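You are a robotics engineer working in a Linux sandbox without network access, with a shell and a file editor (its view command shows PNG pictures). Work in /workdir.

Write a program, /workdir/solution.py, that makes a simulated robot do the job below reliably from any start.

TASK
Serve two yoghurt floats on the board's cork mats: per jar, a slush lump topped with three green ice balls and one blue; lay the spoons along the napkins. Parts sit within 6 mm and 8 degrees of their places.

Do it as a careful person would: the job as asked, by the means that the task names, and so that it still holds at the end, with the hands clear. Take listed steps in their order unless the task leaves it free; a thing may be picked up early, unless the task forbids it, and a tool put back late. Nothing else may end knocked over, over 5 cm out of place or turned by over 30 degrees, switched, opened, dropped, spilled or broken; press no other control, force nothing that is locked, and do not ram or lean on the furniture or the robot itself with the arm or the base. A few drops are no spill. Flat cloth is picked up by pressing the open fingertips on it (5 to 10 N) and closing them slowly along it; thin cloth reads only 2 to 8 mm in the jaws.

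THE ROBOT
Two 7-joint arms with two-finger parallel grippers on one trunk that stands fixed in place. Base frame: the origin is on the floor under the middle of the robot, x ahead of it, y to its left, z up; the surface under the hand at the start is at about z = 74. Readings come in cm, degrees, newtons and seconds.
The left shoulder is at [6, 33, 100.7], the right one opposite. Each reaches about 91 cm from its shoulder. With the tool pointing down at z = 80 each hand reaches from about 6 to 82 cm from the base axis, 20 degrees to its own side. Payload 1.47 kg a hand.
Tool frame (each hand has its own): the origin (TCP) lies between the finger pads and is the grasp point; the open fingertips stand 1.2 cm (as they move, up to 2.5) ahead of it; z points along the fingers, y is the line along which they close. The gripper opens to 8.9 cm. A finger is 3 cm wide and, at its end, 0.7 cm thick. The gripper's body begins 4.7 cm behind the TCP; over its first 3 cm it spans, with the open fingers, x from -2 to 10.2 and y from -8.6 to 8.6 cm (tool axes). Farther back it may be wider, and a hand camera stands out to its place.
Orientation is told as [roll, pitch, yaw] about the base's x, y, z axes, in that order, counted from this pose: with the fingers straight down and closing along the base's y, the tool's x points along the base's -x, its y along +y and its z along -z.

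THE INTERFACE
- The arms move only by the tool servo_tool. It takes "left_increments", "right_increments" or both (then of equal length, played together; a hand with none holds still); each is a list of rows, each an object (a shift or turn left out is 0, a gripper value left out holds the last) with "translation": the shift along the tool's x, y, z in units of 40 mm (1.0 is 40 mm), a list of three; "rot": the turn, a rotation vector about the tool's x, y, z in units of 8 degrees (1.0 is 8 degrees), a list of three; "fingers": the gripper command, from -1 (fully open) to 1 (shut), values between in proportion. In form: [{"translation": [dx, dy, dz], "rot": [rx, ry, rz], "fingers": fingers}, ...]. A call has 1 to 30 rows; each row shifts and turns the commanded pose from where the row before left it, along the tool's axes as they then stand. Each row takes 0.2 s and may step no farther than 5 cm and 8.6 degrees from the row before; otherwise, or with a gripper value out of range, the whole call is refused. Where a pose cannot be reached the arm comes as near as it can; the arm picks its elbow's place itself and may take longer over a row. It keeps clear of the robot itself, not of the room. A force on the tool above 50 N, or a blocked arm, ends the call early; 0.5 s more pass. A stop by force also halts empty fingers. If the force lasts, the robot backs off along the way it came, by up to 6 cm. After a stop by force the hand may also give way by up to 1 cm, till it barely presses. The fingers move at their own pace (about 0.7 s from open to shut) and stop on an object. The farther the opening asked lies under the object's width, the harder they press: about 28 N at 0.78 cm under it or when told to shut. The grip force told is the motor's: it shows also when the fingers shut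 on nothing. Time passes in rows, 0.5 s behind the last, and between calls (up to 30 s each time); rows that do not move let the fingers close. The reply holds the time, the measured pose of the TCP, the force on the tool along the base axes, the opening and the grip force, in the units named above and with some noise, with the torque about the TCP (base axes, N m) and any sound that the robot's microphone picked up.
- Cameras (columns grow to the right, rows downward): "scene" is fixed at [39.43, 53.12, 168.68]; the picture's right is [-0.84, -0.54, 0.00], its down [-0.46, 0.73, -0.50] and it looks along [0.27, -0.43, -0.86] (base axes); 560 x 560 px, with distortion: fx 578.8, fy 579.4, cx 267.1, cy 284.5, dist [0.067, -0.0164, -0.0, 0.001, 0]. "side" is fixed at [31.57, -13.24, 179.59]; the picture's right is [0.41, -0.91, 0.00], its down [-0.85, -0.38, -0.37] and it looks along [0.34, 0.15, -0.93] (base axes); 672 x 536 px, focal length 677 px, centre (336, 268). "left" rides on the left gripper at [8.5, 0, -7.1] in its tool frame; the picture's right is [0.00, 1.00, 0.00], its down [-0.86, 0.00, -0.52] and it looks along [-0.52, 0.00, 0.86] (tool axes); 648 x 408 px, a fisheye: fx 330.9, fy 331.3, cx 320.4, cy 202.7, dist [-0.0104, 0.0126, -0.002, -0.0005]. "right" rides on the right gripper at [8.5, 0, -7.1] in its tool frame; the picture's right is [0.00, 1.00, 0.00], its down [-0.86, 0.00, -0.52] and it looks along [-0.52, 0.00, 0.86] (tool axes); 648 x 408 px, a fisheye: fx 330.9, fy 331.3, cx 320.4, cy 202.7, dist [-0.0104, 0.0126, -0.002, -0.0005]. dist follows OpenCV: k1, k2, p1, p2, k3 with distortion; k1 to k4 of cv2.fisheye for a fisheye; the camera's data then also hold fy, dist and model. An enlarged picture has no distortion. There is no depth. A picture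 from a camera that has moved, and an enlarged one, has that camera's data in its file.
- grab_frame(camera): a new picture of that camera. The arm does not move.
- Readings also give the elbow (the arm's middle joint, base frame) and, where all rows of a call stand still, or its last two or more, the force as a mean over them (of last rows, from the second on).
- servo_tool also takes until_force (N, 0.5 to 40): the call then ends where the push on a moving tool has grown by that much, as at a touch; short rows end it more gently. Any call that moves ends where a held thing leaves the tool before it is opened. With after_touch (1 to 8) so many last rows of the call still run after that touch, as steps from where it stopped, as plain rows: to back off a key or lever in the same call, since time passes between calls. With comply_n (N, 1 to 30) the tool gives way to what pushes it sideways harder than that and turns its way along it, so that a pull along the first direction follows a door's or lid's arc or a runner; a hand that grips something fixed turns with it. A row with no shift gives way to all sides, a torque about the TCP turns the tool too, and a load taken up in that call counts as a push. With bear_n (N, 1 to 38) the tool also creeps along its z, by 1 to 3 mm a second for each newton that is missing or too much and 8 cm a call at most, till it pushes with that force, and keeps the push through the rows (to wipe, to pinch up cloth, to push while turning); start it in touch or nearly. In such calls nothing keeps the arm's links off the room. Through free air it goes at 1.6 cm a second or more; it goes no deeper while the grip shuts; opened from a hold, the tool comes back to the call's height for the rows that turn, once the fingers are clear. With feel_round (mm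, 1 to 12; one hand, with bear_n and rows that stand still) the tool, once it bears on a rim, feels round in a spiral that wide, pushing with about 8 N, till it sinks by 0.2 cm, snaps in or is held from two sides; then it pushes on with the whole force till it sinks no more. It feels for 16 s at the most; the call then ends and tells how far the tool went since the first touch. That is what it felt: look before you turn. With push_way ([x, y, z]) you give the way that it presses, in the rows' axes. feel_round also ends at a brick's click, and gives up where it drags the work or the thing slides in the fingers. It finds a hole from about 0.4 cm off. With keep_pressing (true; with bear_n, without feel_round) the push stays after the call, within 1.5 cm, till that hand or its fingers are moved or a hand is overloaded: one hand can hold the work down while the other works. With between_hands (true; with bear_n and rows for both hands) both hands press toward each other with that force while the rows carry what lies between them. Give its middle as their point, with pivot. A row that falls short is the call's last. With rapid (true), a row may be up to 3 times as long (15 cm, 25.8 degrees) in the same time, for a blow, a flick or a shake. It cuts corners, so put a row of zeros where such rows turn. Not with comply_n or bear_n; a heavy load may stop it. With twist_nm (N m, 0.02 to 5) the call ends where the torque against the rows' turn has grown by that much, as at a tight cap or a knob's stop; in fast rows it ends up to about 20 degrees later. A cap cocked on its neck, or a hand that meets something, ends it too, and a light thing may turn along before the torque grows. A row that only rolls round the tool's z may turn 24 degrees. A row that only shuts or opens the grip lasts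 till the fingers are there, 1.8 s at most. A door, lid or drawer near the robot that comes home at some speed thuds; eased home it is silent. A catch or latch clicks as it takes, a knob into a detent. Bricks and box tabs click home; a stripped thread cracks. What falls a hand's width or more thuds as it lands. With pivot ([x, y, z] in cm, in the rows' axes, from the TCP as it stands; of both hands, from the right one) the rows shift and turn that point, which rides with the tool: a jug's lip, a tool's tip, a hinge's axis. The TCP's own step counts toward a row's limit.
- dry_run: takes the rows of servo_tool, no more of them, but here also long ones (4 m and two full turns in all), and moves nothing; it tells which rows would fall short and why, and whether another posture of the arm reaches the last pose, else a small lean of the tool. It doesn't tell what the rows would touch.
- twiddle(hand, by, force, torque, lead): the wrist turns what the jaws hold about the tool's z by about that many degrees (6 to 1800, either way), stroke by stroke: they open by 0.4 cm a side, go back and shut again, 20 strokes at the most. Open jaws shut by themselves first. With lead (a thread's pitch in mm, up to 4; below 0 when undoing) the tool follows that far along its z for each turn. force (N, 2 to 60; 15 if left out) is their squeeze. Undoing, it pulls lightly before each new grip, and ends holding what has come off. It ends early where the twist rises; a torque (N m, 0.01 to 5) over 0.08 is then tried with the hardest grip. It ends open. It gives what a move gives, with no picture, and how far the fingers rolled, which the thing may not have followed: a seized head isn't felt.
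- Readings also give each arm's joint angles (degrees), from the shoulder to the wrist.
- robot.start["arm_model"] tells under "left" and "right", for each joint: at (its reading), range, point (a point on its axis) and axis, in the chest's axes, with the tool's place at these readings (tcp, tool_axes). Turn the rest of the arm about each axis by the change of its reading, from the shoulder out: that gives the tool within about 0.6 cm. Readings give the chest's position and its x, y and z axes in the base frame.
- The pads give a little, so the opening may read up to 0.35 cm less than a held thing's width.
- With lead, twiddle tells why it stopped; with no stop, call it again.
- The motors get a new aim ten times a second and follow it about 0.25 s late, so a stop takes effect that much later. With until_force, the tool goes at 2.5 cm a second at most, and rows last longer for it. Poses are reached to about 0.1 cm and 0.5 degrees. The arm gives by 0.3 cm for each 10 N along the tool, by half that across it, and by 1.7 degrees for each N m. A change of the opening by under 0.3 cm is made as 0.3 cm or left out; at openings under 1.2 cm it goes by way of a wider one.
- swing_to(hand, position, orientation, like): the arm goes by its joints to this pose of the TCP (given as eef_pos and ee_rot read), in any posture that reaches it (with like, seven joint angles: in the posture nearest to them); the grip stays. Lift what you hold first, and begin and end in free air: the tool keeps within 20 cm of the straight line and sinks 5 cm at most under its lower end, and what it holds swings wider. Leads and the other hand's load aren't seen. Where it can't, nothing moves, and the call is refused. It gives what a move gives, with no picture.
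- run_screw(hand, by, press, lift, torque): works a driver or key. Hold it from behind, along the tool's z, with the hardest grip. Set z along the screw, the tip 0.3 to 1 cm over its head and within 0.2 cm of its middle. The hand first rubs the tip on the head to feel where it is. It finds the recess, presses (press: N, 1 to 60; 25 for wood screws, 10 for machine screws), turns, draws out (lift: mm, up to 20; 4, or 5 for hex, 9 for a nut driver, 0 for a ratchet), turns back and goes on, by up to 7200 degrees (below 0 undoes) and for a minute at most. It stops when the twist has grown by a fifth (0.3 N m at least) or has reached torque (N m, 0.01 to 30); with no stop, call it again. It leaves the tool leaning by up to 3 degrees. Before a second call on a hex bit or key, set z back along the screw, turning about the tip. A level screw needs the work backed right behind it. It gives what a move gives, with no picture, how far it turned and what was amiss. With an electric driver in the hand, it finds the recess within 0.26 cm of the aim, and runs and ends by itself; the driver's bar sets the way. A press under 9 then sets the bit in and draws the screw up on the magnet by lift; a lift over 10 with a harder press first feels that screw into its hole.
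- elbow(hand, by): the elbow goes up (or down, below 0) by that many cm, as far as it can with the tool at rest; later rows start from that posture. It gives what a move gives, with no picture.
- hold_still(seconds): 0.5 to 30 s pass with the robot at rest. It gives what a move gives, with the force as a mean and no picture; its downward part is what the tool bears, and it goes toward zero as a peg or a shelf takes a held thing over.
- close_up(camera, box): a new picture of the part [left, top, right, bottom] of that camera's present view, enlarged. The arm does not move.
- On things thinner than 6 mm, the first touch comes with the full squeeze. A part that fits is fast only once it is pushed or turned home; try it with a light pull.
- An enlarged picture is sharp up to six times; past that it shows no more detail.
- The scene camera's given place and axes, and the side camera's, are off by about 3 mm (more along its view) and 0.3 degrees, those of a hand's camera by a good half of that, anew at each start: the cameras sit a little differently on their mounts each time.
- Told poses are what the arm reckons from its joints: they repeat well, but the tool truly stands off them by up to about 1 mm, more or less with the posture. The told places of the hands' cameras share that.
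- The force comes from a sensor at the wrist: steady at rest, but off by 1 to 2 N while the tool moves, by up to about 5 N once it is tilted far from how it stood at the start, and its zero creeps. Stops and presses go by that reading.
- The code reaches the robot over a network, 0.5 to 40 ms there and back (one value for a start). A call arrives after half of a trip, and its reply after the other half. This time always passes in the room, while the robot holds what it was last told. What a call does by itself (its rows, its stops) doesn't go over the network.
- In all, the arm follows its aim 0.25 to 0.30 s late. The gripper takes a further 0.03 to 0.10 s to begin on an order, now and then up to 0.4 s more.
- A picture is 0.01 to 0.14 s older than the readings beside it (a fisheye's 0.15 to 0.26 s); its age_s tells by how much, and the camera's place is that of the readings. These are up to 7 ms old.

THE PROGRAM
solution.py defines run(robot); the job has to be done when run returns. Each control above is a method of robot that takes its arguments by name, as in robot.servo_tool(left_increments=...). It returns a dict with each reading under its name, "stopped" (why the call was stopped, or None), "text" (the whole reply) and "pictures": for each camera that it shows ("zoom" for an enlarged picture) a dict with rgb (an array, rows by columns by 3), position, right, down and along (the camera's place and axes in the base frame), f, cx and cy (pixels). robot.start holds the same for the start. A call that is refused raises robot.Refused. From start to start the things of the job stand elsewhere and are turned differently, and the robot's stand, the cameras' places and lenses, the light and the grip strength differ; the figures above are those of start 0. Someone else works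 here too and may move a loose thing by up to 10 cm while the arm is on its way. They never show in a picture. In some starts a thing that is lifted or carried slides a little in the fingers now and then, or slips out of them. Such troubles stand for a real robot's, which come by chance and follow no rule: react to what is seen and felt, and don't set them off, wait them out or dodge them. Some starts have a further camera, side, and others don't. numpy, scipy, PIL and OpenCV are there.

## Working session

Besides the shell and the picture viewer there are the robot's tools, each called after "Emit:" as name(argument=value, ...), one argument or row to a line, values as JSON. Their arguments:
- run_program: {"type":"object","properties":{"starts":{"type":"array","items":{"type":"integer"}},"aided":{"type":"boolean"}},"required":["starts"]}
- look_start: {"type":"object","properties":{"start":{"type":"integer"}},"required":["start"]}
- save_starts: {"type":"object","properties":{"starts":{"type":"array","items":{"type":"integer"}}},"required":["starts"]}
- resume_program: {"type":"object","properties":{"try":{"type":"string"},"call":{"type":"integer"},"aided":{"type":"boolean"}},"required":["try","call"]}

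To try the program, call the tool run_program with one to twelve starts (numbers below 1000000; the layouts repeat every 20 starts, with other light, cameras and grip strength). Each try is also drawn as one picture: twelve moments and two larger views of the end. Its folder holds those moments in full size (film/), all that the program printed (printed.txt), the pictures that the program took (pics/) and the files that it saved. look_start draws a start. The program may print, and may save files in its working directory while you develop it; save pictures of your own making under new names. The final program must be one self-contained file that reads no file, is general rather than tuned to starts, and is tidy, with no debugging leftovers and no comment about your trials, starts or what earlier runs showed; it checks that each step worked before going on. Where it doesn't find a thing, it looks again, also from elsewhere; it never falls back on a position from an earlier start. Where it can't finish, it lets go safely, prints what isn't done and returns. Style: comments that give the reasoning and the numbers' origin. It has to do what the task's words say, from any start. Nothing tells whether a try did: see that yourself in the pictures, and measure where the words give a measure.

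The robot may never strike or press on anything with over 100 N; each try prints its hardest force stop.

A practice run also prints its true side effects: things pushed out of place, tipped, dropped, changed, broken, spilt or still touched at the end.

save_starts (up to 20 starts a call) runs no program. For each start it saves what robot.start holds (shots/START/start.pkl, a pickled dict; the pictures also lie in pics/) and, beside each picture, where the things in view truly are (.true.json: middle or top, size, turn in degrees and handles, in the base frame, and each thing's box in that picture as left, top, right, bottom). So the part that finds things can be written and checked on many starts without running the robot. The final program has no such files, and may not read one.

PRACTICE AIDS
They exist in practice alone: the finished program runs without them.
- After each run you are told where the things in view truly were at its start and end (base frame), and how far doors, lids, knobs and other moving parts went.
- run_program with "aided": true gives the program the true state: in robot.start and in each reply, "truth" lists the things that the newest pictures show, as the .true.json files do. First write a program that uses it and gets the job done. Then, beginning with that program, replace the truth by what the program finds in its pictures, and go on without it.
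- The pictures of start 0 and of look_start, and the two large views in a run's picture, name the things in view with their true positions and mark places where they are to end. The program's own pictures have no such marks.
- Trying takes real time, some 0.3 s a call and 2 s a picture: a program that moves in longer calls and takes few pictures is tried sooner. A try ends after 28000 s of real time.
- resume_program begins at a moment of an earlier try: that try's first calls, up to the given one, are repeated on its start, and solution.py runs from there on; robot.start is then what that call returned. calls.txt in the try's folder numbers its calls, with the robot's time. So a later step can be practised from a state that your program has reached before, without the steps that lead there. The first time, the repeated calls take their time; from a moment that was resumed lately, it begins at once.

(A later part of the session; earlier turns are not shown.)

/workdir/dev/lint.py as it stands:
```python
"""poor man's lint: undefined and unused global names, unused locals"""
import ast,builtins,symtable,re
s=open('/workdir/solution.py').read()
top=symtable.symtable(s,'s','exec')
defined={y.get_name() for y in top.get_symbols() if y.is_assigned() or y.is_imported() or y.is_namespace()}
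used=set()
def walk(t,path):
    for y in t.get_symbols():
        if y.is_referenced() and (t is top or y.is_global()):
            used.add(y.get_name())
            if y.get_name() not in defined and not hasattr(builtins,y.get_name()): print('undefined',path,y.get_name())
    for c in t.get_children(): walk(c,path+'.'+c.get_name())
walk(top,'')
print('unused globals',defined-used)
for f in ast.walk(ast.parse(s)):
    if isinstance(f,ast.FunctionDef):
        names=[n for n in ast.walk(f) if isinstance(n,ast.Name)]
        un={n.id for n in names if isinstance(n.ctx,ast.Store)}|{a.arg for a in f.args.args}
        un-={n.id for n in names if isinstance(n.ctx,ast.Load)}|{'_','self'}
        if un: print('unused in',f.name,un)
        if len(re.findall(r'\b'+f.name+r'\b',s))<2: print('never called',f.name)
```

Emit:
resume_program(
  try="061_start2009",
  call=186,
  aided=true,
)

```text
start 2009: the program ran to its end; ended at 390 s after 97 calls; force stops 0; side effects: none; picture: runs/081_start2009/film.png
truly, at the start (base frame, cm): serving board middle [61.5, -1.6, 74.9], turned -97.0 degrees; glass jar middle [82.7, 17.2, 78.6], turned 86.0 degrees; slush lump middle [56.2, 30.4, 75.7], turned -125.0 degrees; float spoon middle [71.4, -26.4, 76.1], turned -87.0 degrees; green ice ball middle [39.4, -9.7, 75.2], turned -155.0 degrees; green ice ball middle [50.0, -44.8, 75.2], turned -50.0 degrees; green ice ball middle [31.0, -21.4, 75.2], turned 159.0 degrees; blue ice ball middle [49.7, 7.0, 75.2], turned -97.0 degrees; glass jar middle [84.1, 31.7, 78.6], turned 138.0 degrees; slush lump middle [51.7, 23.9, 75.7], turned -125.0 degrees; float spoon middle [71.6, -31.6, 76.1], turned -87.0 degrees; green ice ball middle [44.7, -18.5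, 75.2], turned -91.0 degrees; green ice ball middle [76.0, -19.0, 75.2], turned 168.0 degrees; green ice ball middle [59.7, -43.2, 75.2], turned -35.0 degrees; blue ice ball middle [45.7, -34.8, 75.2], turned -89.0 degrees; ice ball mould middle [55.5, -29.0, 74.4], turned -90.0 degrees
truly, at the end (base frame, cm): serving board middle [61.5, -1.6, 74.9], turned -97.0 degrees; glass jar middle [60.9, -6.7, 79.8], turned 71.0 degrees; slush lump middle [62.8, 9.5, 79.9], turned -153.0 degrees; float spoon middle [71.4, -26.4, 76.1], turned -87.0 degrees; green ice ball middle [39.4, -9.7, 75.2], turned -155.0 degrees; green ice ball middle [50.0, -44.8, 75.2], turned -50.0 degrees; green ice ball middle [31.0, -21.4, 75.2], turned 159.0 degrees; blue ice ball middle [49.7, 7.0, 75.2], turned -97.0 degrees; glass jar middle [62.8, 9.2, 79.8], turned 108.0 degrees; slush lump middle [61.3, -7.6, 79.9], turned 87.0 degrees; float spoon middle [71.6, -31.6, 76.1], turned -87.0 degrees; green ice ball middle [44.7, -18.5, 75.2], turned -91.0 degrees; green ice ball middle [76.0, -19.0, 75.2], turned 168.0 degrees; green ice ball middle [59.7, -43.2, 75.2], turned -35.0 degrees; blue ice ball middle [45.7, -34.8, 75.2], turned -89.0 degrees; ice ball mould middle [55.5, -29.0, 74.4], turned -90.0 degrees
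by [ 1.01 -0.13  0.  ]
by [ 0.1  -0.01  0.  ]
-1.20 3.60 False f -0.3 0.3 (180, 0.98, 0.1, [60.9, -6.7])
-1.50 2.40 False f 0.1 0.1 (180, 0.98, 0.1, [60.9, -6.7])
-1.75 1.20 False f 0.0 0.0 (180, 0.98, 0.1, [60.9, -6.7])
-1.55 1.20 False f -0.9 0.5 (180, 0.98, 0.1, [60.9, -6.7])
-1.47 1.60 False f -1.1 0.7 (180, 0.98, 0.1, [60.9, -6.7])
-1.42 1.95 False f -0.2 -0.2 (180, 0.98, 0.1, [60.9, -6.7])
-1.15 2.63 False f -0.7 -0.1 (180, 0.98, 0.1, [60.9, -6.7])
-0.90 3.30 False f -0.4 0.1 (180, 0.98, 0.1, [60.9, -6.7])
-0.62 3.70 False f -0.5 0.3 (180, 0.98, 0.1, [60.9, -6.7])
-0.30 4.05 False f -0.4 0.1 (180, 0.98, 0.1, [60.9, -6.7])
0.10 4.30 False f -0.4 0.0 (180, 0.98, 0.1, [60.9, -6.7])
0.50 4.40 False f -0.0 -0.1 (180, 0.98, 0.1, [60.9, -6.7])
1.10 4.40 False f -0.5 0.0 (180, 0.98, 0.1, [60.9, -6.7])
```

```bash
cd /workdir && ./build.sh; python3 dev/lint.py; wc solution.py; cmp solution.py dev/solution_078.py; awk 'length>100' solution.py | head; cat build.sh
```

```text
unused globals {'run'}
unused in jar {'view'}
unused in spoon {'view'}
unused in board {'view'}
unused in rest {'view'}
unused in card {'view'}
  2121  13367 104183 solution.py
#!/bin/sh
# build.sh -> final file; build.sh dev -> with logging wrapper; build.sh lib -> library with notes
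cd /workdir; cat src/[a-z]_*.py > dev/lib.py; cp dev/lib.py solution.py
[ "$1" = dev ] && cat dev/wrap.py >> solution.py
[ -z "$1" ] && python3 dev/strip.py
python3 -c "import ast;ast.parse(open('solution.py').read())"
```

```bash
cd /workdir && sed -n 1,420p solution.py
```

```text
"""Serve two yoghurt floats as the instruction card on the table shows them.

Order: jars onto the cork mats, a slush lump into each, four ice balls onto each lump, spoons
onto the napkins.  Everything is found with the two hand cameras.  Lengths are in cm, angles in
degrees, forces in N; a place is [x, y, z, yaw] of a thing's middle in the base frame.
"""
import contextlib
import itertools
from dataclasses import dataclass

import cv2
import numpy as np
from scipy import ndimage, optimize
from scipy.spatial.transform import Rotation

# ---------------------------------------------------------------------------------------------
# The things, with their sizes as measured in rectified pictures.

TABLE = 74.0                  # height of the table top
UP = np.array([0.0, 0.0, 1.0])
HEADINGS = np.arange(0.0, 360.0, 15.0)
BALLS = ("green", "blue")
KINDS = ("jar", "lump", *BALLS, "spoon")
RADIUS = {"jar": 4.05, "lump": 2.48, "green": 1.2, "blue": 1.2, "spoon": 7.1}
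HALF = {"jar": 4.6, "lump": 1.3, "green": 1.2, "blue": 1.2, "spoon": 0.5}    # half the height
RIM, MOUTH = 3.2, 3.08        # radius of a jar's rim: its middle and its inside
LUMP_EDGES = (0.35, 0.9)      # radii of a lump's edges, round its flat underside and its top
LUMP_IN_JAR = 0.1             # a lump's middle rests this far above its jar's middle
# A spoon's own axes: u across it, v toward its bowl.  Boxes are (u0, u1, v0, v1).
HANDLE = (-0.52, 0.52, -7.1, 1.65)
BOWL = (-1.25, 1.25, 3.5, 6.9)
BOWL_MIDDLE = np.array([0.0, (BOWL[2] + BOWL[3]) / 2, 0.0])
BOWL_RADII = np.array([BOWL[1], (BOWL[3] - BOWL[2]) / 2, 0.0])
MID_HANDLE = (HANDLE[2] + HANDLE[3]) / 2
GRIPS = MID_HANDLE + np.array([-2.6, -1.3, 0.0, 1.3, 2.6])    # the v at which it may be held
# The spoons' rest has their axes; its place is the top of its foot.  A handle lies in two forks.
REST = (-4.5, 4.5, -4.3, 4.3)
FORKS = [(u - 1.2, u + 1.2, v - 0.5, v + 0.5) for u in (-2.6, 2.6) for v in (-3.5, 3.05)]
REST_TOP, SADDLE, FORK_TOP = TABLE + 0.8, TABLE + 1.6, TABLE + 2.2
LOW_TOP = TABLE + 0.9         # the top of the dish and of the mould
# The board's own axes: u along it toward the napkin at its end, v across; its place is its top.
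BOARD = (-16.0, 16.0, -7.0, 7.0)
BOARD_TOP = TABLE + 1.7
MATS, MAT_RADIUS, MAT_DEPTH = (-11.0, 5.0), 3.45, 0.5
NAPKINS = [(u - 2.0, u + 2.0, -6.4, 6.4) for u in (-3.0, 13.0)]
# The card's plan view shows the balls in a square round the jar's axis, blue toward +u and -v.
# Given are each ball's direction from the axis, and where it waits till the last one is in.
TOPPING = (("green", 135.0, 135.0), ("green", 45.0, 51.0), ("green", 225.0, 219.0),
           ("blue", -45.0, -45.0))
TOPPING_RADIUS = 1.73         # four 2.4 cm balls that all but touch
AT_WALL = 2.05                # a ball this far from the jar's axis lies against the glass
# The card stands on a foot 42 wide and leans back; its place is the middle of that foot, with
# u pointing behind it.
CARD_HALF, CARD_HEIGHT, CARD_LEAN = 21.0, 26.0, 28.0


class Trouble(Exception):
    """A step went otherwise than planned: the hands are cleared and the table is looked over."""


class OutOfReach(Trouble):
    """A move fell short, with the arm stretched out or a joint at its end."""


@dataclass(eq=False)
class Thing:
    kind: str
    place: np.ndarray
    served: bool = False
    tilt: float = 0.0         # if it has fallen badly; a lump's yaw is then the way its top faces
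    flipped: bool = False     # a lump that has bounced right over: no finger turns it in its jar

    def beside(self, points):
        """Level distance of points from the thing."""
        u, v, z = np.moveaxis(to_own(self.place, points), -1, 0)
        if self.kind == "spoon":
            return np.minimum(outside(HANDLE, u, v), outside(BOWL, u, v))
        if self.kind == "jar":    # it narrows from its belly to its rim
            return np.hypot(u, v) - np.interp(z, (-0.6, HALF["jar"]), (RADIUS["jar"], RIM + 0.15))
        return np.hypot(u, v) - RADIUS[self.kind]


def unit(degrees):
    """Level direction(s) as 3-vectors."""
    a = np.radians(degrees)
    return np.stack([np.cos(a), np.sin(a), 0.0 * a], -1)


def wrap(degrees):
    return (degrees + 180.0) % 360.0 - 180.0


def apart(a, b):
    """Level distance between two places."""
    return float(np.hypot(a[0] - b[0], a[1] - b[1]))


def direction(start, points):
    """Level direction from a place to the point(s)."""
    d = np.asarray(points)[..., :2] - start[:2]
    return np.degrees(np.arctan2(d[..., 1], d[..., 0]))


def axes_of(place):
    return np.array([unit(place[3]), unit(place[3] + 90.0), [0.0, 0.0, 1.0]])


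def to_room(place, points):
    return place[:3] + np.asarray(points) @ axes_of(place)


def to_own(place, points):
    return (np.asarray(points) - place[:3]) @ axes_of(place).T


def outside(box, u, v):
    """Distance of (u, v) from a box, below zero within it."""
    du, dv = np.maximum(box[0] - u, u - box[1]), np.maximum(box[2] - v, v - box[3])
    return corner(du, dv)


def over_box(place, box, points):
    """The same for points of the room and a box in the own axes of a place."""
    own = to_own(place, points)
    return outside(box, own[..., 0], own[..., 1])


def corner(a, b):
    """Signed distance from a corner, given the signed distances from its two faces."""
    return np.hypot(np.maximum(a, 0.0), np.maximum(b, 0.0)) + np.minimum(np.maximum(a, b), 0.0)


def combinations(*choices):
    """Every way to take one number from each of the choices, as the rows of an array."""
    return np.array(list(itertools.product(*choices)))


def block(xs, ys, zs, step=0.8):
    """Points along the twelve edges of a box."""
    lines = [np.linspace(a, b, 2 + int(abs(b - a) / step)) for a, b in (xs, ys, zs)]
    points = combinations(*lines)
    on_face = (points == points.min(0)) | (points == points.max(0))
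    return points[on_face.sum(1) >= 2]


def skin(kind):
    """Points on a thing's surface, in its own axes."""
    if kind == "spoon":
        return np.vstack([block(box[:2], box[2:], (-0.5, 0.5)) for box in (HANDLE, BOWL)])
    ring = RADIUS[kind] * unit(np.arange(0.0, 360.0, 15.0))
    return np.vstack([ring * size + [0.0, 0.0, height * HALF[kind]]
                      for size, height in ((0.75, -1.0), (1.0, -0.5), (1.0, 0.4), (0.83, 1.0))])


# ---------------------------------------------------------------------------------------------
# Arms.  A pose is [x, y, z, heading, tilt, roll]: the heading is the way the hand's camera
# stands out from the tool, the tilt swings the fingers toward that heading about their closing
# line (which so stays level), and the roll tips the closing line.

HANDS = ("left", "right")
SIDE = {"left": 1.0, "right": -1.0}
OPEN = 8.9                    # widest opening of the jaws
PAD = 1.55                    # half the width of a finger pad
TRAVEL = 90.0                 # TCP height at which the hand and a held lump clear a served jar


def tool_axes(pose):
    """The tool's x, y, z axes as matrix columns, for one pose or an array of poses."""
    pose = np.asarray(pose, float)
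    angles = np.stack([pose[..., 5], -pose[..., 4], pose[..., 3]], -1).reshape(-1, 3)
    turned = Rotation.from_euler("xyz", angles, degrees=True).as_matrix()
    return turned.reshape(pose.shape[:-1] + (3, 3)) * [1.0, -1.0, -1.0]


def pose_with(point, in_tool, heading, tilt, roll=0.0):
    """The pose(s) with the tool-frame point in_tool at the given point of the room."""
    poses = np.stack(np.broadcast_arrays(0.0, 0.0, 0.0, heading, tilt, roll), -1)
    poses[..., :3] = point - np.einsum("...ij,...j->...i", tool_axes(poses), in_tool)
    return poses


def carried(poses, cloud):
    """Where a cloud of tool-frame points is at each of the poses."""
    return poses[:, None, :3] + np.einsum("nij,pj->npi", tool_axes(poses), cloud)


def shifted(pose, by):
    return pose + np.r_[by, 0.0, 0.0, 0.0]


def raised(pose, z=TRAVEL):
    return shifted(pose, [0.0, 0.0, max(z - pose[2], 0.0)])


def drawn_back(pose, by):
    return shifted(pose, -by * tool_axes(pose)[:, 2])


def tip(gap):
    """How far the fingertips stand ahead of the TCP: they swing on 5.5 cm links, from 1.2 cm
    when fully open to 2.5 cm when nearly shut."""
    return np.sqrt(5.5 ** 2 - (gap / 2 - 0.9) ** 2) - 3.0


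def gripper(gap):
    """The gripper's convex parts as clouds of tool-frame points, from the fingertips back."""
    g, t = gap / 2, tip(gap)
    knee = np.array([0.0, np.interp(gap, (1.0, 7.7), (5.6, 8.3)),
                     -np.interp(gap, (1.0, 5.0, 7.7), (4.0, 5.0, 6.2))])
    link = block((-0.7, 0.7), (g + 1.0, g + 3.0), (t - 5.5, t - 6.5))
    finger = [block((-PAD, PAD), (g, g + 0.7), (t, t - 3.8)),
              block((-0.75, 0.75), (g + 0.7, g + 1.35), (t - 0.85, t - 4.2)),
              block((-1.4, 1.4), (g, g + 1.7), (t - 3.6, t - 5.4)),
              np.vstack([link, knee + block((-0.7, 0.7), (-0.8, 0.0), (0.0, -1.0))])]
    body = [block((-2.3, 2.3), (-5.2, 5.2), (-4.7, -9.0), 1.6),
            block((-5.6, 3.7), (-4.3, 4.3), (-8.3, -15.5), 2.5),
            block((7.5, 11.1), (-1.6, 1.6), (-6.6, -9.9), 1.2)]       # the camera
    return finger + [part * [1.0, -1.0, 1.0] for part in finger] + body


class Arm:
    """One arm: what it can reach, and moves between poses."""

    def __init__(self, link, hand):
        self.link, self.hand = link, hand
        model = link.robot.start["arm_model"][hand]
        joints = np.array(model["point"]) + link.reading["chest position"]
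        self.shoulder = joints[0]
        upper, fore = (np.linalg.norm(joints[a] - joints[b]) for a, b in ((3, 0), (4, 3)))
        self.span = upper + fore
        # The wrist's middle lies behind the TCP and off the tool's axis, to any side.
        along = np.array(model["tool_axes"][2])
        wrist = np.array(model["tcp"]) - model["point"][4]
        self.wrist_back = wrist @ along
        self.wrist_side = np.linalg.norm(wrist - self.wrist_back * along)
        self.home = np.array([32.0, SIDE[hand] * 48.0, 100.0, 0.0, 0.0, 0.0])
        self.aim = None
        self.sync()

    def bearing(self, point):
        """Direction from the shoulder to the point(s): the heading with the last joint midway."""
        return direction(self.shoulder, point)

    def read(self, name):
        return self.link.reading[f"{self.hand}_{name}"]

    @property
    def gap(self):
        return self.read("finger_gap")

    def measured(self):
        """The pose as read, its heading counted through as the last joint stands."""
        roll, pitch, yaw = self.read("ee_rot")
        place = np.array(self.read("eef_pos"))
        if self.aim is None:
            near = self.bearing(place) + SIDE[self.hand] * self.read("joint angles")[6]
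        else:
            near = self.aim[3]
        return np.r_[place, near + wrap(yaw + 180.0 - near), pitch, -roll]

    def sync(self):
        """Go on from the measured pose, so that small offsets never add up."""
        self.aim = self.measured()

    def slack(self, poses):
        """Reach to spare (cm) at each pose; below zero it is out of the arm's range."""
        poses = np.asarray(poses)
        along = tool_axes(poses)[..., 2]
        flange = poses[..., :3] - self.wrist_back * along
        d = flange - self.shoulder
        axial = (d * along).sum(-1)
        radial = np.linalg.norm(d - axial[..., None] * along, axis=-1)
        stretch = np.hypot(axial, radial - self.wrist_side)
        # The last joint ends at 175 degrees; 25 are kept for the elbow's own swing.
        twist = 150.0 - np.abs(poses[..., 3] - self.bearing(flange))
        # Near the shoulder the elbow folds up and the first joint would have to whip round.
        folded = np.minimum(stretch - 22.0, np.hypot(d[..., 0], d[..., 1]) - 17.0)
        return np.minimum(np.minimum(self.span - 0.8 - stretch, folded), twist / 5.0)

    def rows(self, poses, gap=None):
        """Servo rows that lead through the poses, each in the axes of the one before."""
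        rows, last = [], self.aim
        for pose in poses:
            axes = tool_axes(last)
            turn = Rotation.from_matrix(axes.T @ tool_axes(pose)).as_rotvec(degrees=True)
            rows.append({"translation": (axes.T @ (pose[:3] - last[:3]) / 4.0).tolist(),
                         "rot": (turn / 8.0).tolist()})
            last = pose
        if gap is not None:
            rows[0]["fingers"] = float(np.clip(1.0 - 2.0 * gap / OPEN, -1.0, 1.0))
        return rows

    def steps(self, way, step):
        """The waypoints cut into rows of at most step cm and 8 degrees, eased at each end."""
        poses, last = [], self.aim
        for goal in way:
            d = goal - last
            length = max(np.linalg.norm(d[:3]) / step, np.abs(d[3:]).sum() / 8.0)
            if length > 1e-3:
                count = np.arange(1.0, np.ceil(length) + 3)
                speed = np.minimum(np.minimum(count, count[::-1]) / 3.0, 1.0)
                poses += [last + d * s for s in np.cumsum(speed) / speed.sum()]
            last = goal
        return poses or [last]

    def play(self, poses, gap=None, **options):
        """Run the poses as rows; returns why that was stopped, or None."""
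        return self.link.play({self: poses}, gap, **options)

    def move(self, *way, step=4.0, gap=None):
        return self.play(self.steps(way, step), gap)

    def rise(self, z):
        """Go straight up to that height, as nearly as the joints allow."""
        for _ in range(12):
            with contextlib.suppress(OutOfReach):
                self.move(raised(self.aim, z), step=2.0)
                return

    def askew(self):
        """Whether the elbow has wandered so far round that the first joint may meet its end, or
        the wrist has flipped, which costs 15 cm of reach."""
        angles = self.read("joint angles")
        return not -20.0 < angles[2] < 80.0 or abs(angles[4]) > 90.0 or angles[5] < 0.0

    def swing_home(self):
        """Go home by the joints, which brings the elbow back up over the line to the hand."""
        if self.aim[2] < TRAVEL + 4.0:            # on its way, the tool may sink by 5 cm
            raise Trouble(f"the {self.hand} hand is too low to swing home")
        self.link.reading = self.link.robot.swing_to(
            hand=self.hand, position=self.home[:3].tolist(), orientation=[0.0, 0.0, 180.0],
            like=[-45.0, -37.0, 14.0, 143.0, 8.0, 73.0, -38.0])
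        self.aim = None
        self.sync()

    def feel(self, goal, force, step):
        """Move in a line until the push grows by force; returns True if something was met."""
        count = max(1, int(np.ceil(np.linalg.norm(goal[:3] - self.aim[:3]) / step)))
        poses = np.linspace(self.aim, goal, count + 1)[1:]
        return self.play(list(poses), until_force=force) is not None

    def grip(self, gap):
        """Set the opening; the still rows behind it cover the gripper's late start."""
        self.play([self.aim] * 3, gap)

    def settle(self):
        """Let the arm come to rest: it follows 0.3 s late and pictures are up to 0.3 s old."""
        self.link.reading = self.link.robot.hold_still(seconds=0.5)
        self.sync()

    def trim(self, pose):
        """Come to rest at the pose more exactly than one move does, which misses by 0.1 cm."""
        self.settle()
        for _ in range(3):
            if apart(self.aim, pose) > 0.04:
                self.play([pose])
                self.settle()


class Link:
    """The robot's controls, with the newest readings."""

    def __init__(self, robot):
        self.robot, self.reading = robot, robot.start

    def play(self, ways, gap=None, **options):
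        """Lead each arm through its poses, all at once; returns why that was stopped, or None."""
        count = max(len(way) for way in ways.values())
        for first in range(0, count, 30):
            parts = {arm: (way + way[-1:] * count)[first:min(first + 30, count)]
                     for arm, way in ways.items()}
            rows = {f"{arm.hand}_increments": arm.rows(part, gap) for arm, part in parts.items()}
            self.reading = self.robot.servo_tool(**rows, **options)
            stopped, short = self.reading["stopped"], "out of reach" in self.reading["text"]
            for arm, part in parts.items():
                arm.aim = part[-1]
                if stopped or short:
                    arm.sync()
            if stopped:
                return stopped
            if short:
                raise OutOfReach("an arm fell short of its aim")
        return None


# ---------------------------------------------------------------------------------------------
# Pictures.  Colours are log ratios to green, less those of the table, which takes the camera's
# cast out.  Measured so (red, blue): green ball (-.03, -.43), blue ball (-.20, .08), yoghurt and
# slush (.17, -.25), spoon handle (.28, -.38), board (.41, -.30), paper (.12, -.10).

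CAMERA = np.array([8.5, 0.0, -7.1])       # a hand camera's place in the tool frame
LAMPS = unit(210.0)                       # the room is lit from behind the robot's right shoulder
CELL = 0.25                               # side of a cell of the maps of the table
MAP_X, MAP_Y = np.meshgrid(np.arange(18.0, 100.0, CELL), np.arange(-70.0, 70.0, CELL),
                           indexing="ij")


def level(z):
    """The maps' cells as points at the height z."""
    return np.stack([MAP_X, MAP_Y, np.full_like(MAP_X, z)], -1)


def cells(points):
    """Map indices of points."""
    index = np.rint((points[..., :2] - [MAP_X[0, 0], MAP_Y[0, 0]]) / CELL).astype(int)
    index = np.clip(index, 0, np.array(MAP_X.shape) - 1)
    return index[..., 0], index[..., 1]


class View:
    """One picture of a hand camera, with the parts that the gripper covers marked as unseen."""

    def __init__(self, picture, pose, gap):
        self.picture, self.pose, self.gap = picture, pose, gap
        self.axes = np.array([picture["right"], picture["down"], picture["along"]])
        self.eye = np.array(picture["position"], float)
        self.rgb = cv2.GaussianBlur(np.asarray(picture["rgb"], np.float32), (0, 0), 0.7)
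        self.chroma = np.log(self.rgb[..., ::2] + 8.0) - np.log(self.rgb[..., 1:2] + 8.0)
        self.maps = {"light": self.rgb.mean(2) / 150.0,        # the table reads about 150
                     "shade": self.rgb[..., 2] / 150.0,        # on cream, blue burns out last
```

Emit:
run_program(
  starts=[4000,4001,4002,4003,4004,4005,4006,4007,4008,4009],
)

```text
start 4000: the program ran to its end; ended at 1030 s after 670 calls; force stops 0; side effects: none; picture: runs/082_start4000/film.png
truly, at the start (base frame, cm): serving board middle [72.7, 3.4, 74.9], turned 95.0 degrees; glass jar middle [70.4, 43.0, 78.6], turned -114.0 degrees; slush lump middle [56.8, 40.8, 75.7], turned -79.0 degrees; float spoon middle [76.9, -18.6, 76.1], turned -97.0 degrees; green ice ball middle [54.2, 3.0, 75.2], turned 37.0 degrees; green ice ball middle [52.5, -37.7, 75.2], turned 174.0 degrees; green ice ball middle [57.3, -3.5, 75.2], turned 18.0 degrees; blue ice ball middle [52.1, -6.5, 75.2], turned -139.0 degrees; glass jar middle [55.7, 18.6, 78.6], turned -150.0 degrees; slush lump middle [58.3, 33.0, 75.7], turned -79.0 degrees; float spoon middle [76.2, -23.8, 76.1], turned -97.0 degrees; green ice ball middle [59.5, 7.4, 75.2], turned 148.0 degrees; green ice ball middle [59.8, -10.2, 75.2], turned 175.0 degrees; green ice ball middle [66.6, -39.6, 75.2], turned -160.0 degrees; blue ice ball middle [40.4, -5.1, 75.2], turned -157.0 degrees; ice ball mould middle [60.5, -24.0, 74.4], turned -90.0 degrees
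truly, at the end (base frame, cm): serving board middle [72.7, 3.4, 74.9], turned 95.0 degrees; glass jar middle [72.2, 8.4, 79.8], turned -144.0 degrees; slush lump middle [72.1, 8.4, 79.9], turned -116.0 degrees; float spoon middle [71.5, 16.3, 76.2], turned 96.0 degrees; green ice ball middle [71.0, 7.0, 82.4], turned 51.0 degrees; green ice ball middle [72.2, -6.5, 82.4], turned -168.0 degrees; green ice ball middle [72.5, -9.1, 82.4], turned -4.0 degrees; blue ice ball middle [74.8, -6.3, 82.4], turned -154.0 degrees; glass jar middle [73.8, -7.5, 79.8], turned -180.0 degrees; slush lump middle [73.7, -7.5, 79.9], turned -83.0 degrees; float spoon middle [73.1, 0.5, 76.2], turned 95.0 degrees; green ice ball middle [70.6, 9.6, 82.4], turned 153.0 degrees; green ice ball middle [73.6, 7.0, 82.4], turned -152.0 degrees; green ice ball middle [75.2, -8.9, 82.4], turned -154.0 degrees; blue ice ball middle [73.3, 9.6, 82.4], turned -126.0 degrees; slush dish middle [57.6, 36.9, 74.4], turned -79.0 degrees
Both floats are served.

start 4001: the program ran to its end; ended at 1060 s after 703 calls; force stops 0; side effects: none; picture: runs/082_start4001/film.png
truly, at the start (base frame, cm): serving board middle [55.6, 6.2, 74.9], turned -85.0 degrees; glass jar middle [70.2, 34.4, 78.6], turned 3.0 degrees; slush lump middle [52.7, 38.7, 75.7], turned -94.0 degrees; float spoon middle [80.7, -15.7, 76.1], turned -92.0 degrees; green ice ball middle [64.8, -33.3, 75.2], turned -31.0 degrees; green ice ball middle [71.1, -4.5, 75.2], turned -13.0 degrees; green ice ball middle [67.4, -25.3, 75.2], turned 138.0 degrees; blue ice ball middle [42.5, -10.8, 75.2], turned 172.0 degrees; glass jar middle [72.3, 20.5, 78.6], turned 60.0 degrees; slush lump middle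 [52.1, 30.7, 75.7], turned -94.0 degrees; float spoon middle [80.5, -20.9, 76.1], turned -92.0 degrees; green ice ball middle [70.4, 4.5, 75.2], turned -37.0 degrees; green ice ball middle [69.7, -11.7, 75.2], turned 26.0 degrees; green ice ball middle [70.1, -16.8, 75.2], turned -82.0 degrees; blue ice ball middle [77.5, -35.0, 75.2], turned -4.0 degrees; ice ball mould middle [55.5, -24.0, 74.4], turned -90.0 degrees
truly, at the end (base frame, cm): serving board middle [55.7, 6.2, 74.9], turned -85.0 degrees; glass jar middle [54.8, 17.1, 79.8], turned -13.0 degrees; slush lump middle [54.6, 17.2, 79.9], turned 179.0 degrees; float spoon middle [57.0, -6.7, 76.2], turned -84.0 degrees; green ice ball middle [55.8, 18.4, 82.4], turned 11.0 degrees; green ice ball middle [54.9, 2.6, 82.4], turned -15.0 degrees; green ice ball middle [56.3, 16.1, 82.4], turned -166.0 degrees; blue ice ball middle [53.7, 16.0, 82.4], turned -158.0 degrees; glass jar middle [56.2, 1.3, 79.8], turned 46.0 degrees; slush lump middle [56.2, 1.4, 79.9], turned -118.0 degrees; float spoon middle [55.5, 9.1, 76.2], turned -85.0 degrees; green ice ball middle [53.3, 18.4, 82.4], turned -21.0 degrees; green ice ball middle [57.3, 2.6, 82.4], turned -4.0 degrees; green ice ball middle [57.6, 0.2, 82.4], turned -72.0 degrees; blue ice ball middle [55.2, -0.1, 82.4], turned 26.0 degrees; slush dish middle [52.4, 34.7, 74.4], turned -94.0 degrees
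Both floats are served.

start 4002: the program ran to its end; ended at 985 s after 669 calls; force stops 0; side effects: none; picture: runs/082_start4002/film.png
truly, at the start (base frame, cm): serving board middle [65.3, 1.7, 74.9], turned -178.0 degrees; glass jar middle [61.3, 22.7, 78.6], turned -52.0 degrees; slush lump middle [37.6, 32.0, 75.7], turned -77.0 degrees; float spoon middle [75.5, -23.3, 76.1], turned -91.0 degrees; green ice ball middle [77.5, -10.4, 75.2], turned 55.0 degrees; green ice ball middle [69.7, -9.8, 75.2], turned 2.0 degrees; green ice ball middle [45.1, -33.2, 75.2], turned 90.0 degrees; blue ice ball middle [44.3, -4.3, 75.2], turned 120.0 degrees; glass jar middle [74.4, 24.4, 78.6], turned -44.0 degrees; slush lump middle [39.4, 24.3, 75.7], turned -77.0 degrees; float spoon middle [75.3, -28.5, 76.1], turned -91.0 degrees; green ice ball middle [46.1, -8.8, 75.2], turned -169.0 degrees; green ice ball middle [39.4, 10.9, 75.2], turned 152.0 degrees; green ice ball middle [41.2, -19.3, 75.2], turned -64.0 degrees; blue ice ball middle [62.8, -11.1, 75.2], turned 61.0 degrees; slush dish middle [38.5, 28.1, 74.4], turned -77.0 degrees
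truly, at the end (base frame, cm): serving board middle [65.3, 1.7, 74.9], turned -178.0 degrees; glass jar middle [76.2, 2.1, 79.8], turned -67.0 degrees; slush lump middle [60.2, 1.6, 79.9], turned -96.0 degrees; float spoon middle [68.3, 1.7, 76.2], turned -179.0 degrees; green ice ball middle [61.6, 2.8, 82.4], turned 75.0 degrees; green ice ball middle [59.1, 0.0, 82.4], turned 2.0 degrees; green ice ball middle [61.5, 0.3, 82.4], turned 120.0 degrees; blue ice ball middle [75.1, 3.2, 82.4], turned 134.0 degrees; glass jar middle [60.3, 1.6, 79.8], turned -75.0 degrees; slush lump middle [76.3, 2.1, 79.9], turned -31.0 degrees; float spoon middle [52.3, 1.1, 76.2], turned -178.0 degrees; green ice ball middle [77.6, 3.3, 82.4], turned -120.0 degrees; green ice ball middle [77.7, 0.7, 82.4], turned 154.0 degrees; green ice ball middle [75.0, 0.6, 82.4], turned -42.0 degrees; blue ice ball middle [59.2, 2.6, 82.4], turned 76.0 degrees; slush dish middle [38.5, 28.1, 74.4], turned -77.0 degrees
Looking again: the spoon is not in the fingers.
Both floats are served.

start 4003: the program ran to its end; ended at 1154 s after 755 calls; force stops 0; side effects: none; picture: runs/082_start4003/film.png
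truly, at the start (base frame, cm): serving board middle [59.8, 4.4, 74.9], turned -92.0 degrees; glass jar middle [60.1, 30.2, 78.6], turned -101.0 degrees; slush lump middle [43.6, 30.7, 75.7], turned -95.0 degrees; float spoon middle [73.1, -20.2, 76.1], turned -104.0 degrees; green ice ball middle [41.2, -13.8, 75.2], turned -170.0 degrees; green ice ball middle [34.8, -18.7, 75.2], turned -136.0 degrees; green ice ball middle [83.4, -5.8, 75.2], turned 91.0 degrees; blue ice ball middle [40.3, -36.3, 75.2], turned 58.0 degrees; glass jar middle [76.8, 26.4, 78.6], turned -22.0 degrees; slush lump middle [42.9, 22.7, 75.7], turned -95.0 degrees; float spoon middle [71.8, -25.2, 76.1], turned -104.0 degrees; green ice ball middle [70.5, -4.4, 75.2], turned -51.0 degrees; green ice ball middle [42.2, 7.1, 75.2], turned 115.0 degrees; green ice ball middle [73.2, 14.6, 75.2], turned -105.0 degrees; blue ice ball middle [75.6, -7.7, 75.2], turned -71.0 degrees; ice ball mould middle [55.5, -24.0, 74.4], turned -90.0 degrees
truly, at the end (base frame, cm): serving board middle [59.9, 4.4, 74.9], turned -92.0 degrees; glass jar middle [60.2, 15.4, 79.8], turned -116.0 degrees; slush lump middle [59.7, -0.6, 79.9], turned -112.0 degrees; float spoon middle [60.0, 7.6, 76.2], turned -92.0 degrees; green ice ball middle [59.0, 16.7, 82.4], turned -118.0 degrees; green ice ball middle [61.4, 16.6, 82.4], turned -90.0 degrees; green ice ball middle [58.5, 0.7, 82.4], turned 112.0 degrees; blue ice ball middle [58.9, 14.2, 82.4], turned 105.0 degrees; glass jar middle [59.7, -0.6, 79.8], turned -52.0 degrees; slush lump middle [60.1, 15.5, 79.9], turned -67.0 degrees; float spoon middle [59.6, -8.6, 76.2], turned -92.0 degrees; green ice ball middle [61.2, -1.9, 82.4], turned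 -15.0 degrees; green ice ball middle [61.4, 14.1, 82.4], turned 123.0 degrees; green ice ball middle [60.9, 0.5, 82.4], turned -122.0 degrees; blue ice ball middle [58.5, -1.8, 82.4], turned -56.0 degrees; slush dish middle [43.2, 26.7, 74.4], turned -95.0 degrees
Looking again: the jar is not where it was.
Both floats are served.

start 4004: the program ran to its end; ended at 1049 s after 712 calls; force stops 0; side effects: none; picture: runs/082_start4004/film.png
truly, at the start (base frame, cm): serving board middle [62.7, -0.4, 74.9], turned -3.0 degrees; glass jar middle [83.6, 37.1, 78.6], turned -130.0 degrees; slush lump middle [66.5, 35.9, 75.7], turned -98.0 degrees; float spoon middle [75.3, -20.6, 76.1], turned -87.0 degrees; green ice ball middle [54.3, -11.9, 75.2], turned 166.0 degrees; green ice ball middle [78.0, -11.7, 75.2], turned 133.0 degrees; green ice ball middle [55.8, -41.9, 75.2], turned 132.0 degrees; blue ice ball middle [47.7, -31.1, 75.2], turned 34.0 degrees; glass jar middle [78.9, 17.9, 78.6], turned -110.0 degrees; slush lump middle [65.4, 27.9, 75.7], turned -98.0 degrees; float spoon middle [75.6, -25.8, 76.1], turned -87.0 degrees; green ice ball middle [43.6, -22.3, 75.2], turned -130.0 degrees; green ice ball middle [40.4, -11.9, 75.2], turned -21.0 degrees; green ice ball middle [83.5, -33.4, 75.2], turned -52.0 degrees; blue ice ball middle [49.3, -25.2, 75.2], turned 14.0 degrees; ice ball mould middle [60.5, -24.0, 74.4], turned -90.0 degrees
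truly, at the end (base frame, cm): serving board middle [62.7, -0.4, 74.9], turned -3.0 degrees; glass jar middle [67.7, -0.7, 79.8], turned -161.0 degrees; slush lump middle [51.9, 0.4, 79.9], turned -156.0 degrees; float spoon middle [59.8, -0.1, 76.2], turned -3.0 degrees; green ice ball middle [66.4, 0.7, 82.4], turned -175.0 degrees; green ice ball middle [66.2, -1.9, 82.4], turned 86.0 degrees; green ice ball middle [50.1, -1.1, 82.4], turned -169.0 degrees; blue ice ball middle [52.9, -1.2, 82.4], turned 64.0 degrees; glass jar middle [51.7, 0.1, 79.8], turned -125.0 degrees; slush lump middle [67.7, -0.6, 79.9], turned -132.0 degrees; float spoon middle [75.7, -1.0, 76.2], turned -3.0 degrees; green ice ball middle [50.4, 1.6, 82.4], turned -95.0 degrees; green ice ball middle [52.9, 1.1, 82.4], turned -63.0 degrees; green ice ball middle [69.0, 0.7, 82.4], turned -29.0 degrees; blue ice ball middle [69.0, -1.8, 82.4], turned 29.0 degrees
Both floats are served.

start 4005: the program ran to its end; ended at 937 s after 664 calls; force stops 0; side effects: none; picture: runs/082_start4005/film.png
truly, at the start (base frame, cm): serving board middle [58.0, 5.0, 74.9], turned -90.0 degrees; glass jar middle [76.2, 30.7, 78.6], turned 118.0 degrees; slush lump middle [51.0, 37.1, 75.7], turned -96.0 degrees; float spoon middle [73.9, -23.3, 76.1], turned -95.0 degrees; green ice ball middle [70.8, 2.6, 75.2], turned 158.0 degrees; green ice ball middle [78.9, -33.7, 75.2], turned 3.0 degrees; green ice ball middle [45.5, -1.5, 75.2], turned -21.0 degrees; blue ice ball middle [58.3, -38.3, 75.2], turned -29.0 degrees; glass jar middle [45.3, 9.3, 78.6], turned -179.0 degrees; slush lump middle [50.3, 29.2, 75.7], turned -96.0 degrees; float spoon middle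 [73.5, -28.4, 76.1], turned -95.0 degrees; green ice ball middle [42.6, -30.6, 75.2], turned -173.0 degrees; green ice ball middle [36.1, -21.4, 75.2], turned 99.0 degrees; green ice ball middle [42.1, -11.4, 75.2], turned -114.0 degrees; blue ice ball middle [35.7, -27.1, 75.2], turned -95.0 degrees; ice ball mould middle [55.5, -24.0, 74.4], turned -90.0 degrees
truly, at the end (base frame, cm): serving board middle [58.0, 5.0, 74.9], turned -90.0 degrees; glass jar middle [58.1, 0.0, 79.8], turned 88.0 degrees; slush lump middle [58.0, 16.1, 79.9], turned -133.0 degrees; float spoon middle [58.1, 8.1, 76.2], turned -90.0 degrees; green ice ball middle [59.5, -1.3, 82.4], turned 147.0 degrees; green ice ball middle [56.8, 1.4, 82.4], turned 90.0 degrees; green ice ball middle [59.5, 14.7, 82.4], turned 9.0 degrees; blue ice ball middle [57.1, -1.1, 82.4], turned 1.0 degrees; glass jar middle [58.1, 16.0, 79.8], turned -164.0 degrees; slush lump middle [58.2, 0.0, 79.9], turned -133.0 degrees; float spoon middle [58.2, -7.9, 76.2], turned -90.0 degrees; green ice ball middle [59.3, 1.2, 82.4], turned -139.0 degrees; green ice ball middle [59.3, 17.3, 82.4], turned 144.0 degrees; green ice ball middle [56.9, 17.5, 82.4], turned -80.0 degrees; blue ice ball middle [56.9, 15.0, 82.4], turned -49.0 degrees; slush dish middle [50.7, 33.1, 74.4], turned -96.0 degrees
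Both floats are served.

start 4006: the program ran to its end; ended at 968 s after 681 calls; force stops 0; side effects: none; picture: runs/082_start4006/film.png
truly, at the start (base frame, cm): serving board middle [43.5, 2.9, 74.9], turned 10.0 degrees; glass jar middle [57.3, 42.0, 78.6], turned -148.0 degrees; slush lump middle [58.8, 28.7, 75.7], turned -54.0 degrees; float spoon middle [70.8, -23.1, 76.1], turned -81.0 degrees; green ice ball middle [66.9, -8.2, 75.2], turned -153.0 degrees; green ice ball middle [51.1, -11.8, 75.2], turned 31.0 degrees; green ice ball middle [33.7, -27.9, 75.2], turned -101.0 degrees; blue ice ball middle [48.9, -42.2, 75.2], turned 130.0 degrees; glass jar middle [75.9, 15.7, 78.6], turned 85.0 degrees; slush lump middle [63.5, 22.2, 75.7], turned -54.0 degrees; float spoon middle [71.7, -28.2, 76.1], turned -81.0 degrees; green ice ball middle [44.5, -21.5, 75.2], turned -67.0 degrees; green ice ball middle [51.4, -31.1, 75.7], turned -2.0 degrees; green ice ball middle [73.7, -14.5, 75.2], turned -89.0 degrees; blue ice ball middle [61.1, -46.7, 75.2], turned -144.0 degrees; ice ball mould middle [53.7, -28.8, 74.4], turned -86.0 degrees
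truly, at the end (base frame, cm): serving board middle [43.5, 2.9, 74.9], turned 10.0 degrees; glass jar middle [32.7, 1.0, 79.8], turned 152.0 degrees; slush lump middle [48.5, 3.8, 79.9], turned -94.0 degrees; float spoon middle [56.3, 5.4, 76.2], turned 10.0 degrees; green ice ball middle [46.7, 4.9, 82.4], turned -122.0 degrees; green ice ball middle [31.0, 2.1, 82.4], turned 32.0 degrees; green ice ball middle [33.7, 2.5, 82.4], turned -78.0 degrees; blue ice ball middle [49.7, 2.9, 82.4], turned 175.0 degrees; glass jar middle [48.4, 3.8, 79.8], turned 71.0 degrees; slush lump middle [32.6, 1.1, 79.9], turned -85.0 degrees; float spoon middle [40.5, 2.4, 76.2], turned 11.0 degrees; green ice ball middle [31.5, -0.4, 82.4], turned -37.0 degrees; green ice ball middle [47.1, 2.4, 82.4], turned 46.0 degrees; green ice ball middle [49.4, 5.4, 82.4], turned -58.0 degrees; blue ice ball middle [34.1, 0.0, 82.4], turned -84.0 degrees; ice ball mould middle [53.7, -28.8, 74.4], turned -86.0 degrees
Both floats are served.

start 4007: the program ran to its end; ended at 1076 s after 732 calls; force stops 0; side effects: none; picture: runs/082_start4007/film.png
truly, at the start (base frame, cm): serving board middle [58.0, 10.0, 74.9], turned -90.0 degrees; glass jar middle [75.1, 45.6, 78.6], turned 17.0 degrees; slush lump middle [52.0, 44.0, 75.7], turned -80.0 degrees; float spoon middle [73.7, -20.1, 76.1], turned -98.0 degrees; green ice ball middle [47.2, -3.9, 75.2], turned -84.0 degrees; green ice ball middle [47.2, 19.7, 75.2], turned 46.0 degrees; green ice ball middle [42.7, -33.6, 75.2], turned -124.0 degrees; blue ice ball middle [44.6, -11.0, 75.2], turned -85.0 degrees; glass jar middle [72.2, 11.3, 78.6], turned -56.0 degrees; slush lump middle [53.4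, 36.1, 75.7], turned -80.0 degrees; float spoon middle [73.0, -25.2, 76.1], turned -98.0 degrees; green ice ball middle [76.0, 2.3, 75.2], turned -157.0 degrees; green ice ball middle [44.6, -28.4, 75.2], turned 172.0 degrees; green ice ball middle [63.9, -34.3, 75.2], turned -8.0 degrees; blue ice ball middle [70.5, -1.0, 75.2], turned 173.0 degrees; ice ball mould middle [55.5, -19.0, 74.4], turned -90.0 degrees
truly, at the end (base frame, cm): serving board middle [58.0, 10.0, 74.9], turned -90.0 degrees; glass jar middle [58.1, 5.0, 79.8], turned -28.0 degrees; slush lump middle [58.1, 20.9, 79.9], turned -130.0 degrees; float spoon middle [58.1, 13.1, 76.2], turned -90.0 degrees; green ice ball middle [59.2, 22.1, 82.4], turned -90.0 degrees; green ice ball middle [59.4, 19.8, 82.4], turned 58.0 degrees; green ice ball middle [59.6, 3.8, 82.4], turned -106.0 degrees; blue ice ball middle [57.0, 19.8, 82.4], turned -56.0 degrees; glass jar middle [58.1, 21.0, 79.8], turned -57.0 degrees; slush lump middle [58.1, 5.1, 79.9], turned -103.0 degrees; float spoon middle [58.2, -3.0, 76.2], turned -90.0 degrees; green ice ball middle [56.8, 6.3, 82.4], turned -161.0 degrees; green ice ball middle [59.3, 6.2, 82.4], turned 169.0 degrees; green ice ball middle [56.9, 22.4, 82.4], turned 36.0 degrees; blue ice ball middle [56.9, 4.0, 82.4], turned 173.0 degrees; slush dish middle [52.7, 40.0, 74.4], turned -80.0 degrees
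Both floats are served.

start 4008: the program ran to its end; ended at 985 s after 668 calls; force stops 0; side effects: none; picture: runs/082_start4008/film.png
truly, at the start (base frame, cm): serving board middle [58.0, -5.0, 74.9], turned -90.0 degrees; glass jar middle [69.2, 38.9, 78.6], turned -95.0 degrees; slush lump middle [55.0, 31.1, 75.7], turned -117.0 degrees; float spoon middle [70.1, -30.6, 76.1], turned -86.0 degrees; green ice ball middle [72.7, -43.7, 75.2], turned 72.0 degrees; green ice ball middle [34.9, -34.6, 75.2], turned -172.0 degrees; green ice ball middle [37.7, -3.8, 75.2], turned 130.0 degrees; blue ice ball middle [77.3, -8.9, 75.2], turned 167.0 degrees; glass jar middle [72.9, 11.5, 78.6], turned 125.0 degrees; slush lump middle [51.4, 23.9, 75.7], turned -117.0 degrees; float spoon middle [70.5, -35.7, 76.1], turned -86.0 degrees; green ice ball middle [45.3, -9.9, 75.2], turned -115.0 degrees; green ice ball middle [42.5, -34.1, 75.2], turned 149.0 degrees; green ice ball middle [43.9, -26.4, 75.2], turned 55.0 degrees; blue ice ball middle [73.2, -15.2, 75.2], turned 142.0 degrees; slush dish middle [53.2, 27.5, 74.4], turned -117.0 degrees
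truly, at the end (base frame, cm): serving board middle [58.0, -5.0, 74.9], turned -90.0 degrees; glass jar middle [58.0, 6.0, 79.8], turned -125.0 degrees; slush lump middle [57.9, 6.2, 79.9], turned -172.0 degrees; float spoon middle [58.2, -1.9, 76.2], turned -90.0 degrees; green ice ball middle [59.4, -11.1, 82.4], turned 101.0 degrees; green ice ball middle [56.8, -8.6, 82.4], turned -152.0 degrees; green ice ball middle [59.4, 4.7, 82.4], turned 141.0 degrees; blue ice ball middle [56.9, -11.0, 82.4], turned -178.0 degrees; glass jar middle [58.0, -9.9, 79.8], turned 94.0 degrees; slush lump middle [58.0, -9.8, 79.9], turned -137.0 degrees; float spoon middle [58.1, -17.9, 76.2], turned -90.0 degrees; green ice ball middle [59.4, 7.3, 82.4], turned -99.0 degrees; green ice ball middle [56.7, 7.2, 82.4], turned -166.0 degrees; green ice ball middle [59.2, -8.7, 82.4], turned 68.0 degrees; blue ice ball middle [56.9, 4.8, 82.4], turned 156.0 degrees; ice ball mould middle [55.5, -34.0, 74.4], turned -90.0 degrees
Both floats are served.

start 4009: the program ran to its end; ended at 942 s after 636 calls; force stops 0; side effects: none; picture: runs/082_start4009/film.png
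truly, at the start (base frame, cm): serving board middle [61.5, -1.6, 74.9], turned -97.0 degrees; glass jar middle [82.7, 17.2, 78.6], turned 86.0 degrees; slush lump middle [56.2, 30.4, 75.7], turned -125.0 degrees; float spoon middle [71.4, -26.4, 76.1], turned -87.0 degrees; green ice ball middle [39.4, -9.7, 75.2], turned -155.0 degrees; green ice ball middle [50.0, -44.8, 75.2], turned -50.0 degrees; green ice ball middle [31.0, -21.4, 75.2], turned 159.0 degrees; blue ice ball middle [49.7, 7.0, 75.2], turned -97.0 degrees; glass jar middle [84.1, 31.7, 78.6], turned 138.0 degrees; slush lump middle [51.7, 23.9, 75.7], turned -125.0 degrees; float spoon middle [71.6, -31.6, 76.1], turned -87.0 degrees; green ice ball middle [44.7, -18.5, 75.2], turned -91.0 degrees; green ice ball middle [76.0, -19.0, 75.2], turned 168.0 degrees; green ice ball middle [59.7, -43.2, 75.2], turned -35.0 degrees; blue ice ball middle [45.7, -34.8, 75.2], turned -89.0 degrees; ice ball mould middle [55.5, -29.0, 74.4], turned -90.0 degrees
truly, at the end (base frame, cm): serving board middle [61.5, -1.6, 74.9], turned -97.0 degrees; glass jar middle [60.9, -6.6, 79.8], turned 71.0 degrees; slush lump middle [62.7, 9.3, 79.9], turned -165.0 degrees; float spoon middle [60.2, -14.4, 76.2], turned -96.0 degrees; green ice ball middle [61.6, 10.9, 82.4], turned -120.0 degrees; green ice ball middle [62.3, -5.5, 82.4], turned -2.0 degrees; green ice ball middle [64.2, 10.5, 82.4], turned -160.0 degrees; blue ice ball middle [61.5, 8.3, 82.4], turned -97.0 degrees; glass jar middle [62.7, 9.3, 79.8], turned 108.0 degrees; slush lump middle [61.0, -6.7, 79.9], turned -143.0 degrees; float spoon middle [62.0, 1.5, 76.2], turned -97.0 degrees; green ice ball middle [64.1, 7.9, 82.4], turned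 -73.0 degrees; green ice ball middle [59.9, -5.0, 82.4], turned -179.0 degrees; green ice ball middle [62.1, -7.9, 82.4], turned 18.0 degrees; blue ice ball middle [59.7, -7.5, 82.4], turned -59.0 degrees; ice ball mould middle [55.5, -29.0, 74.4], turned -90.0 degrees
Both floats are served.
```

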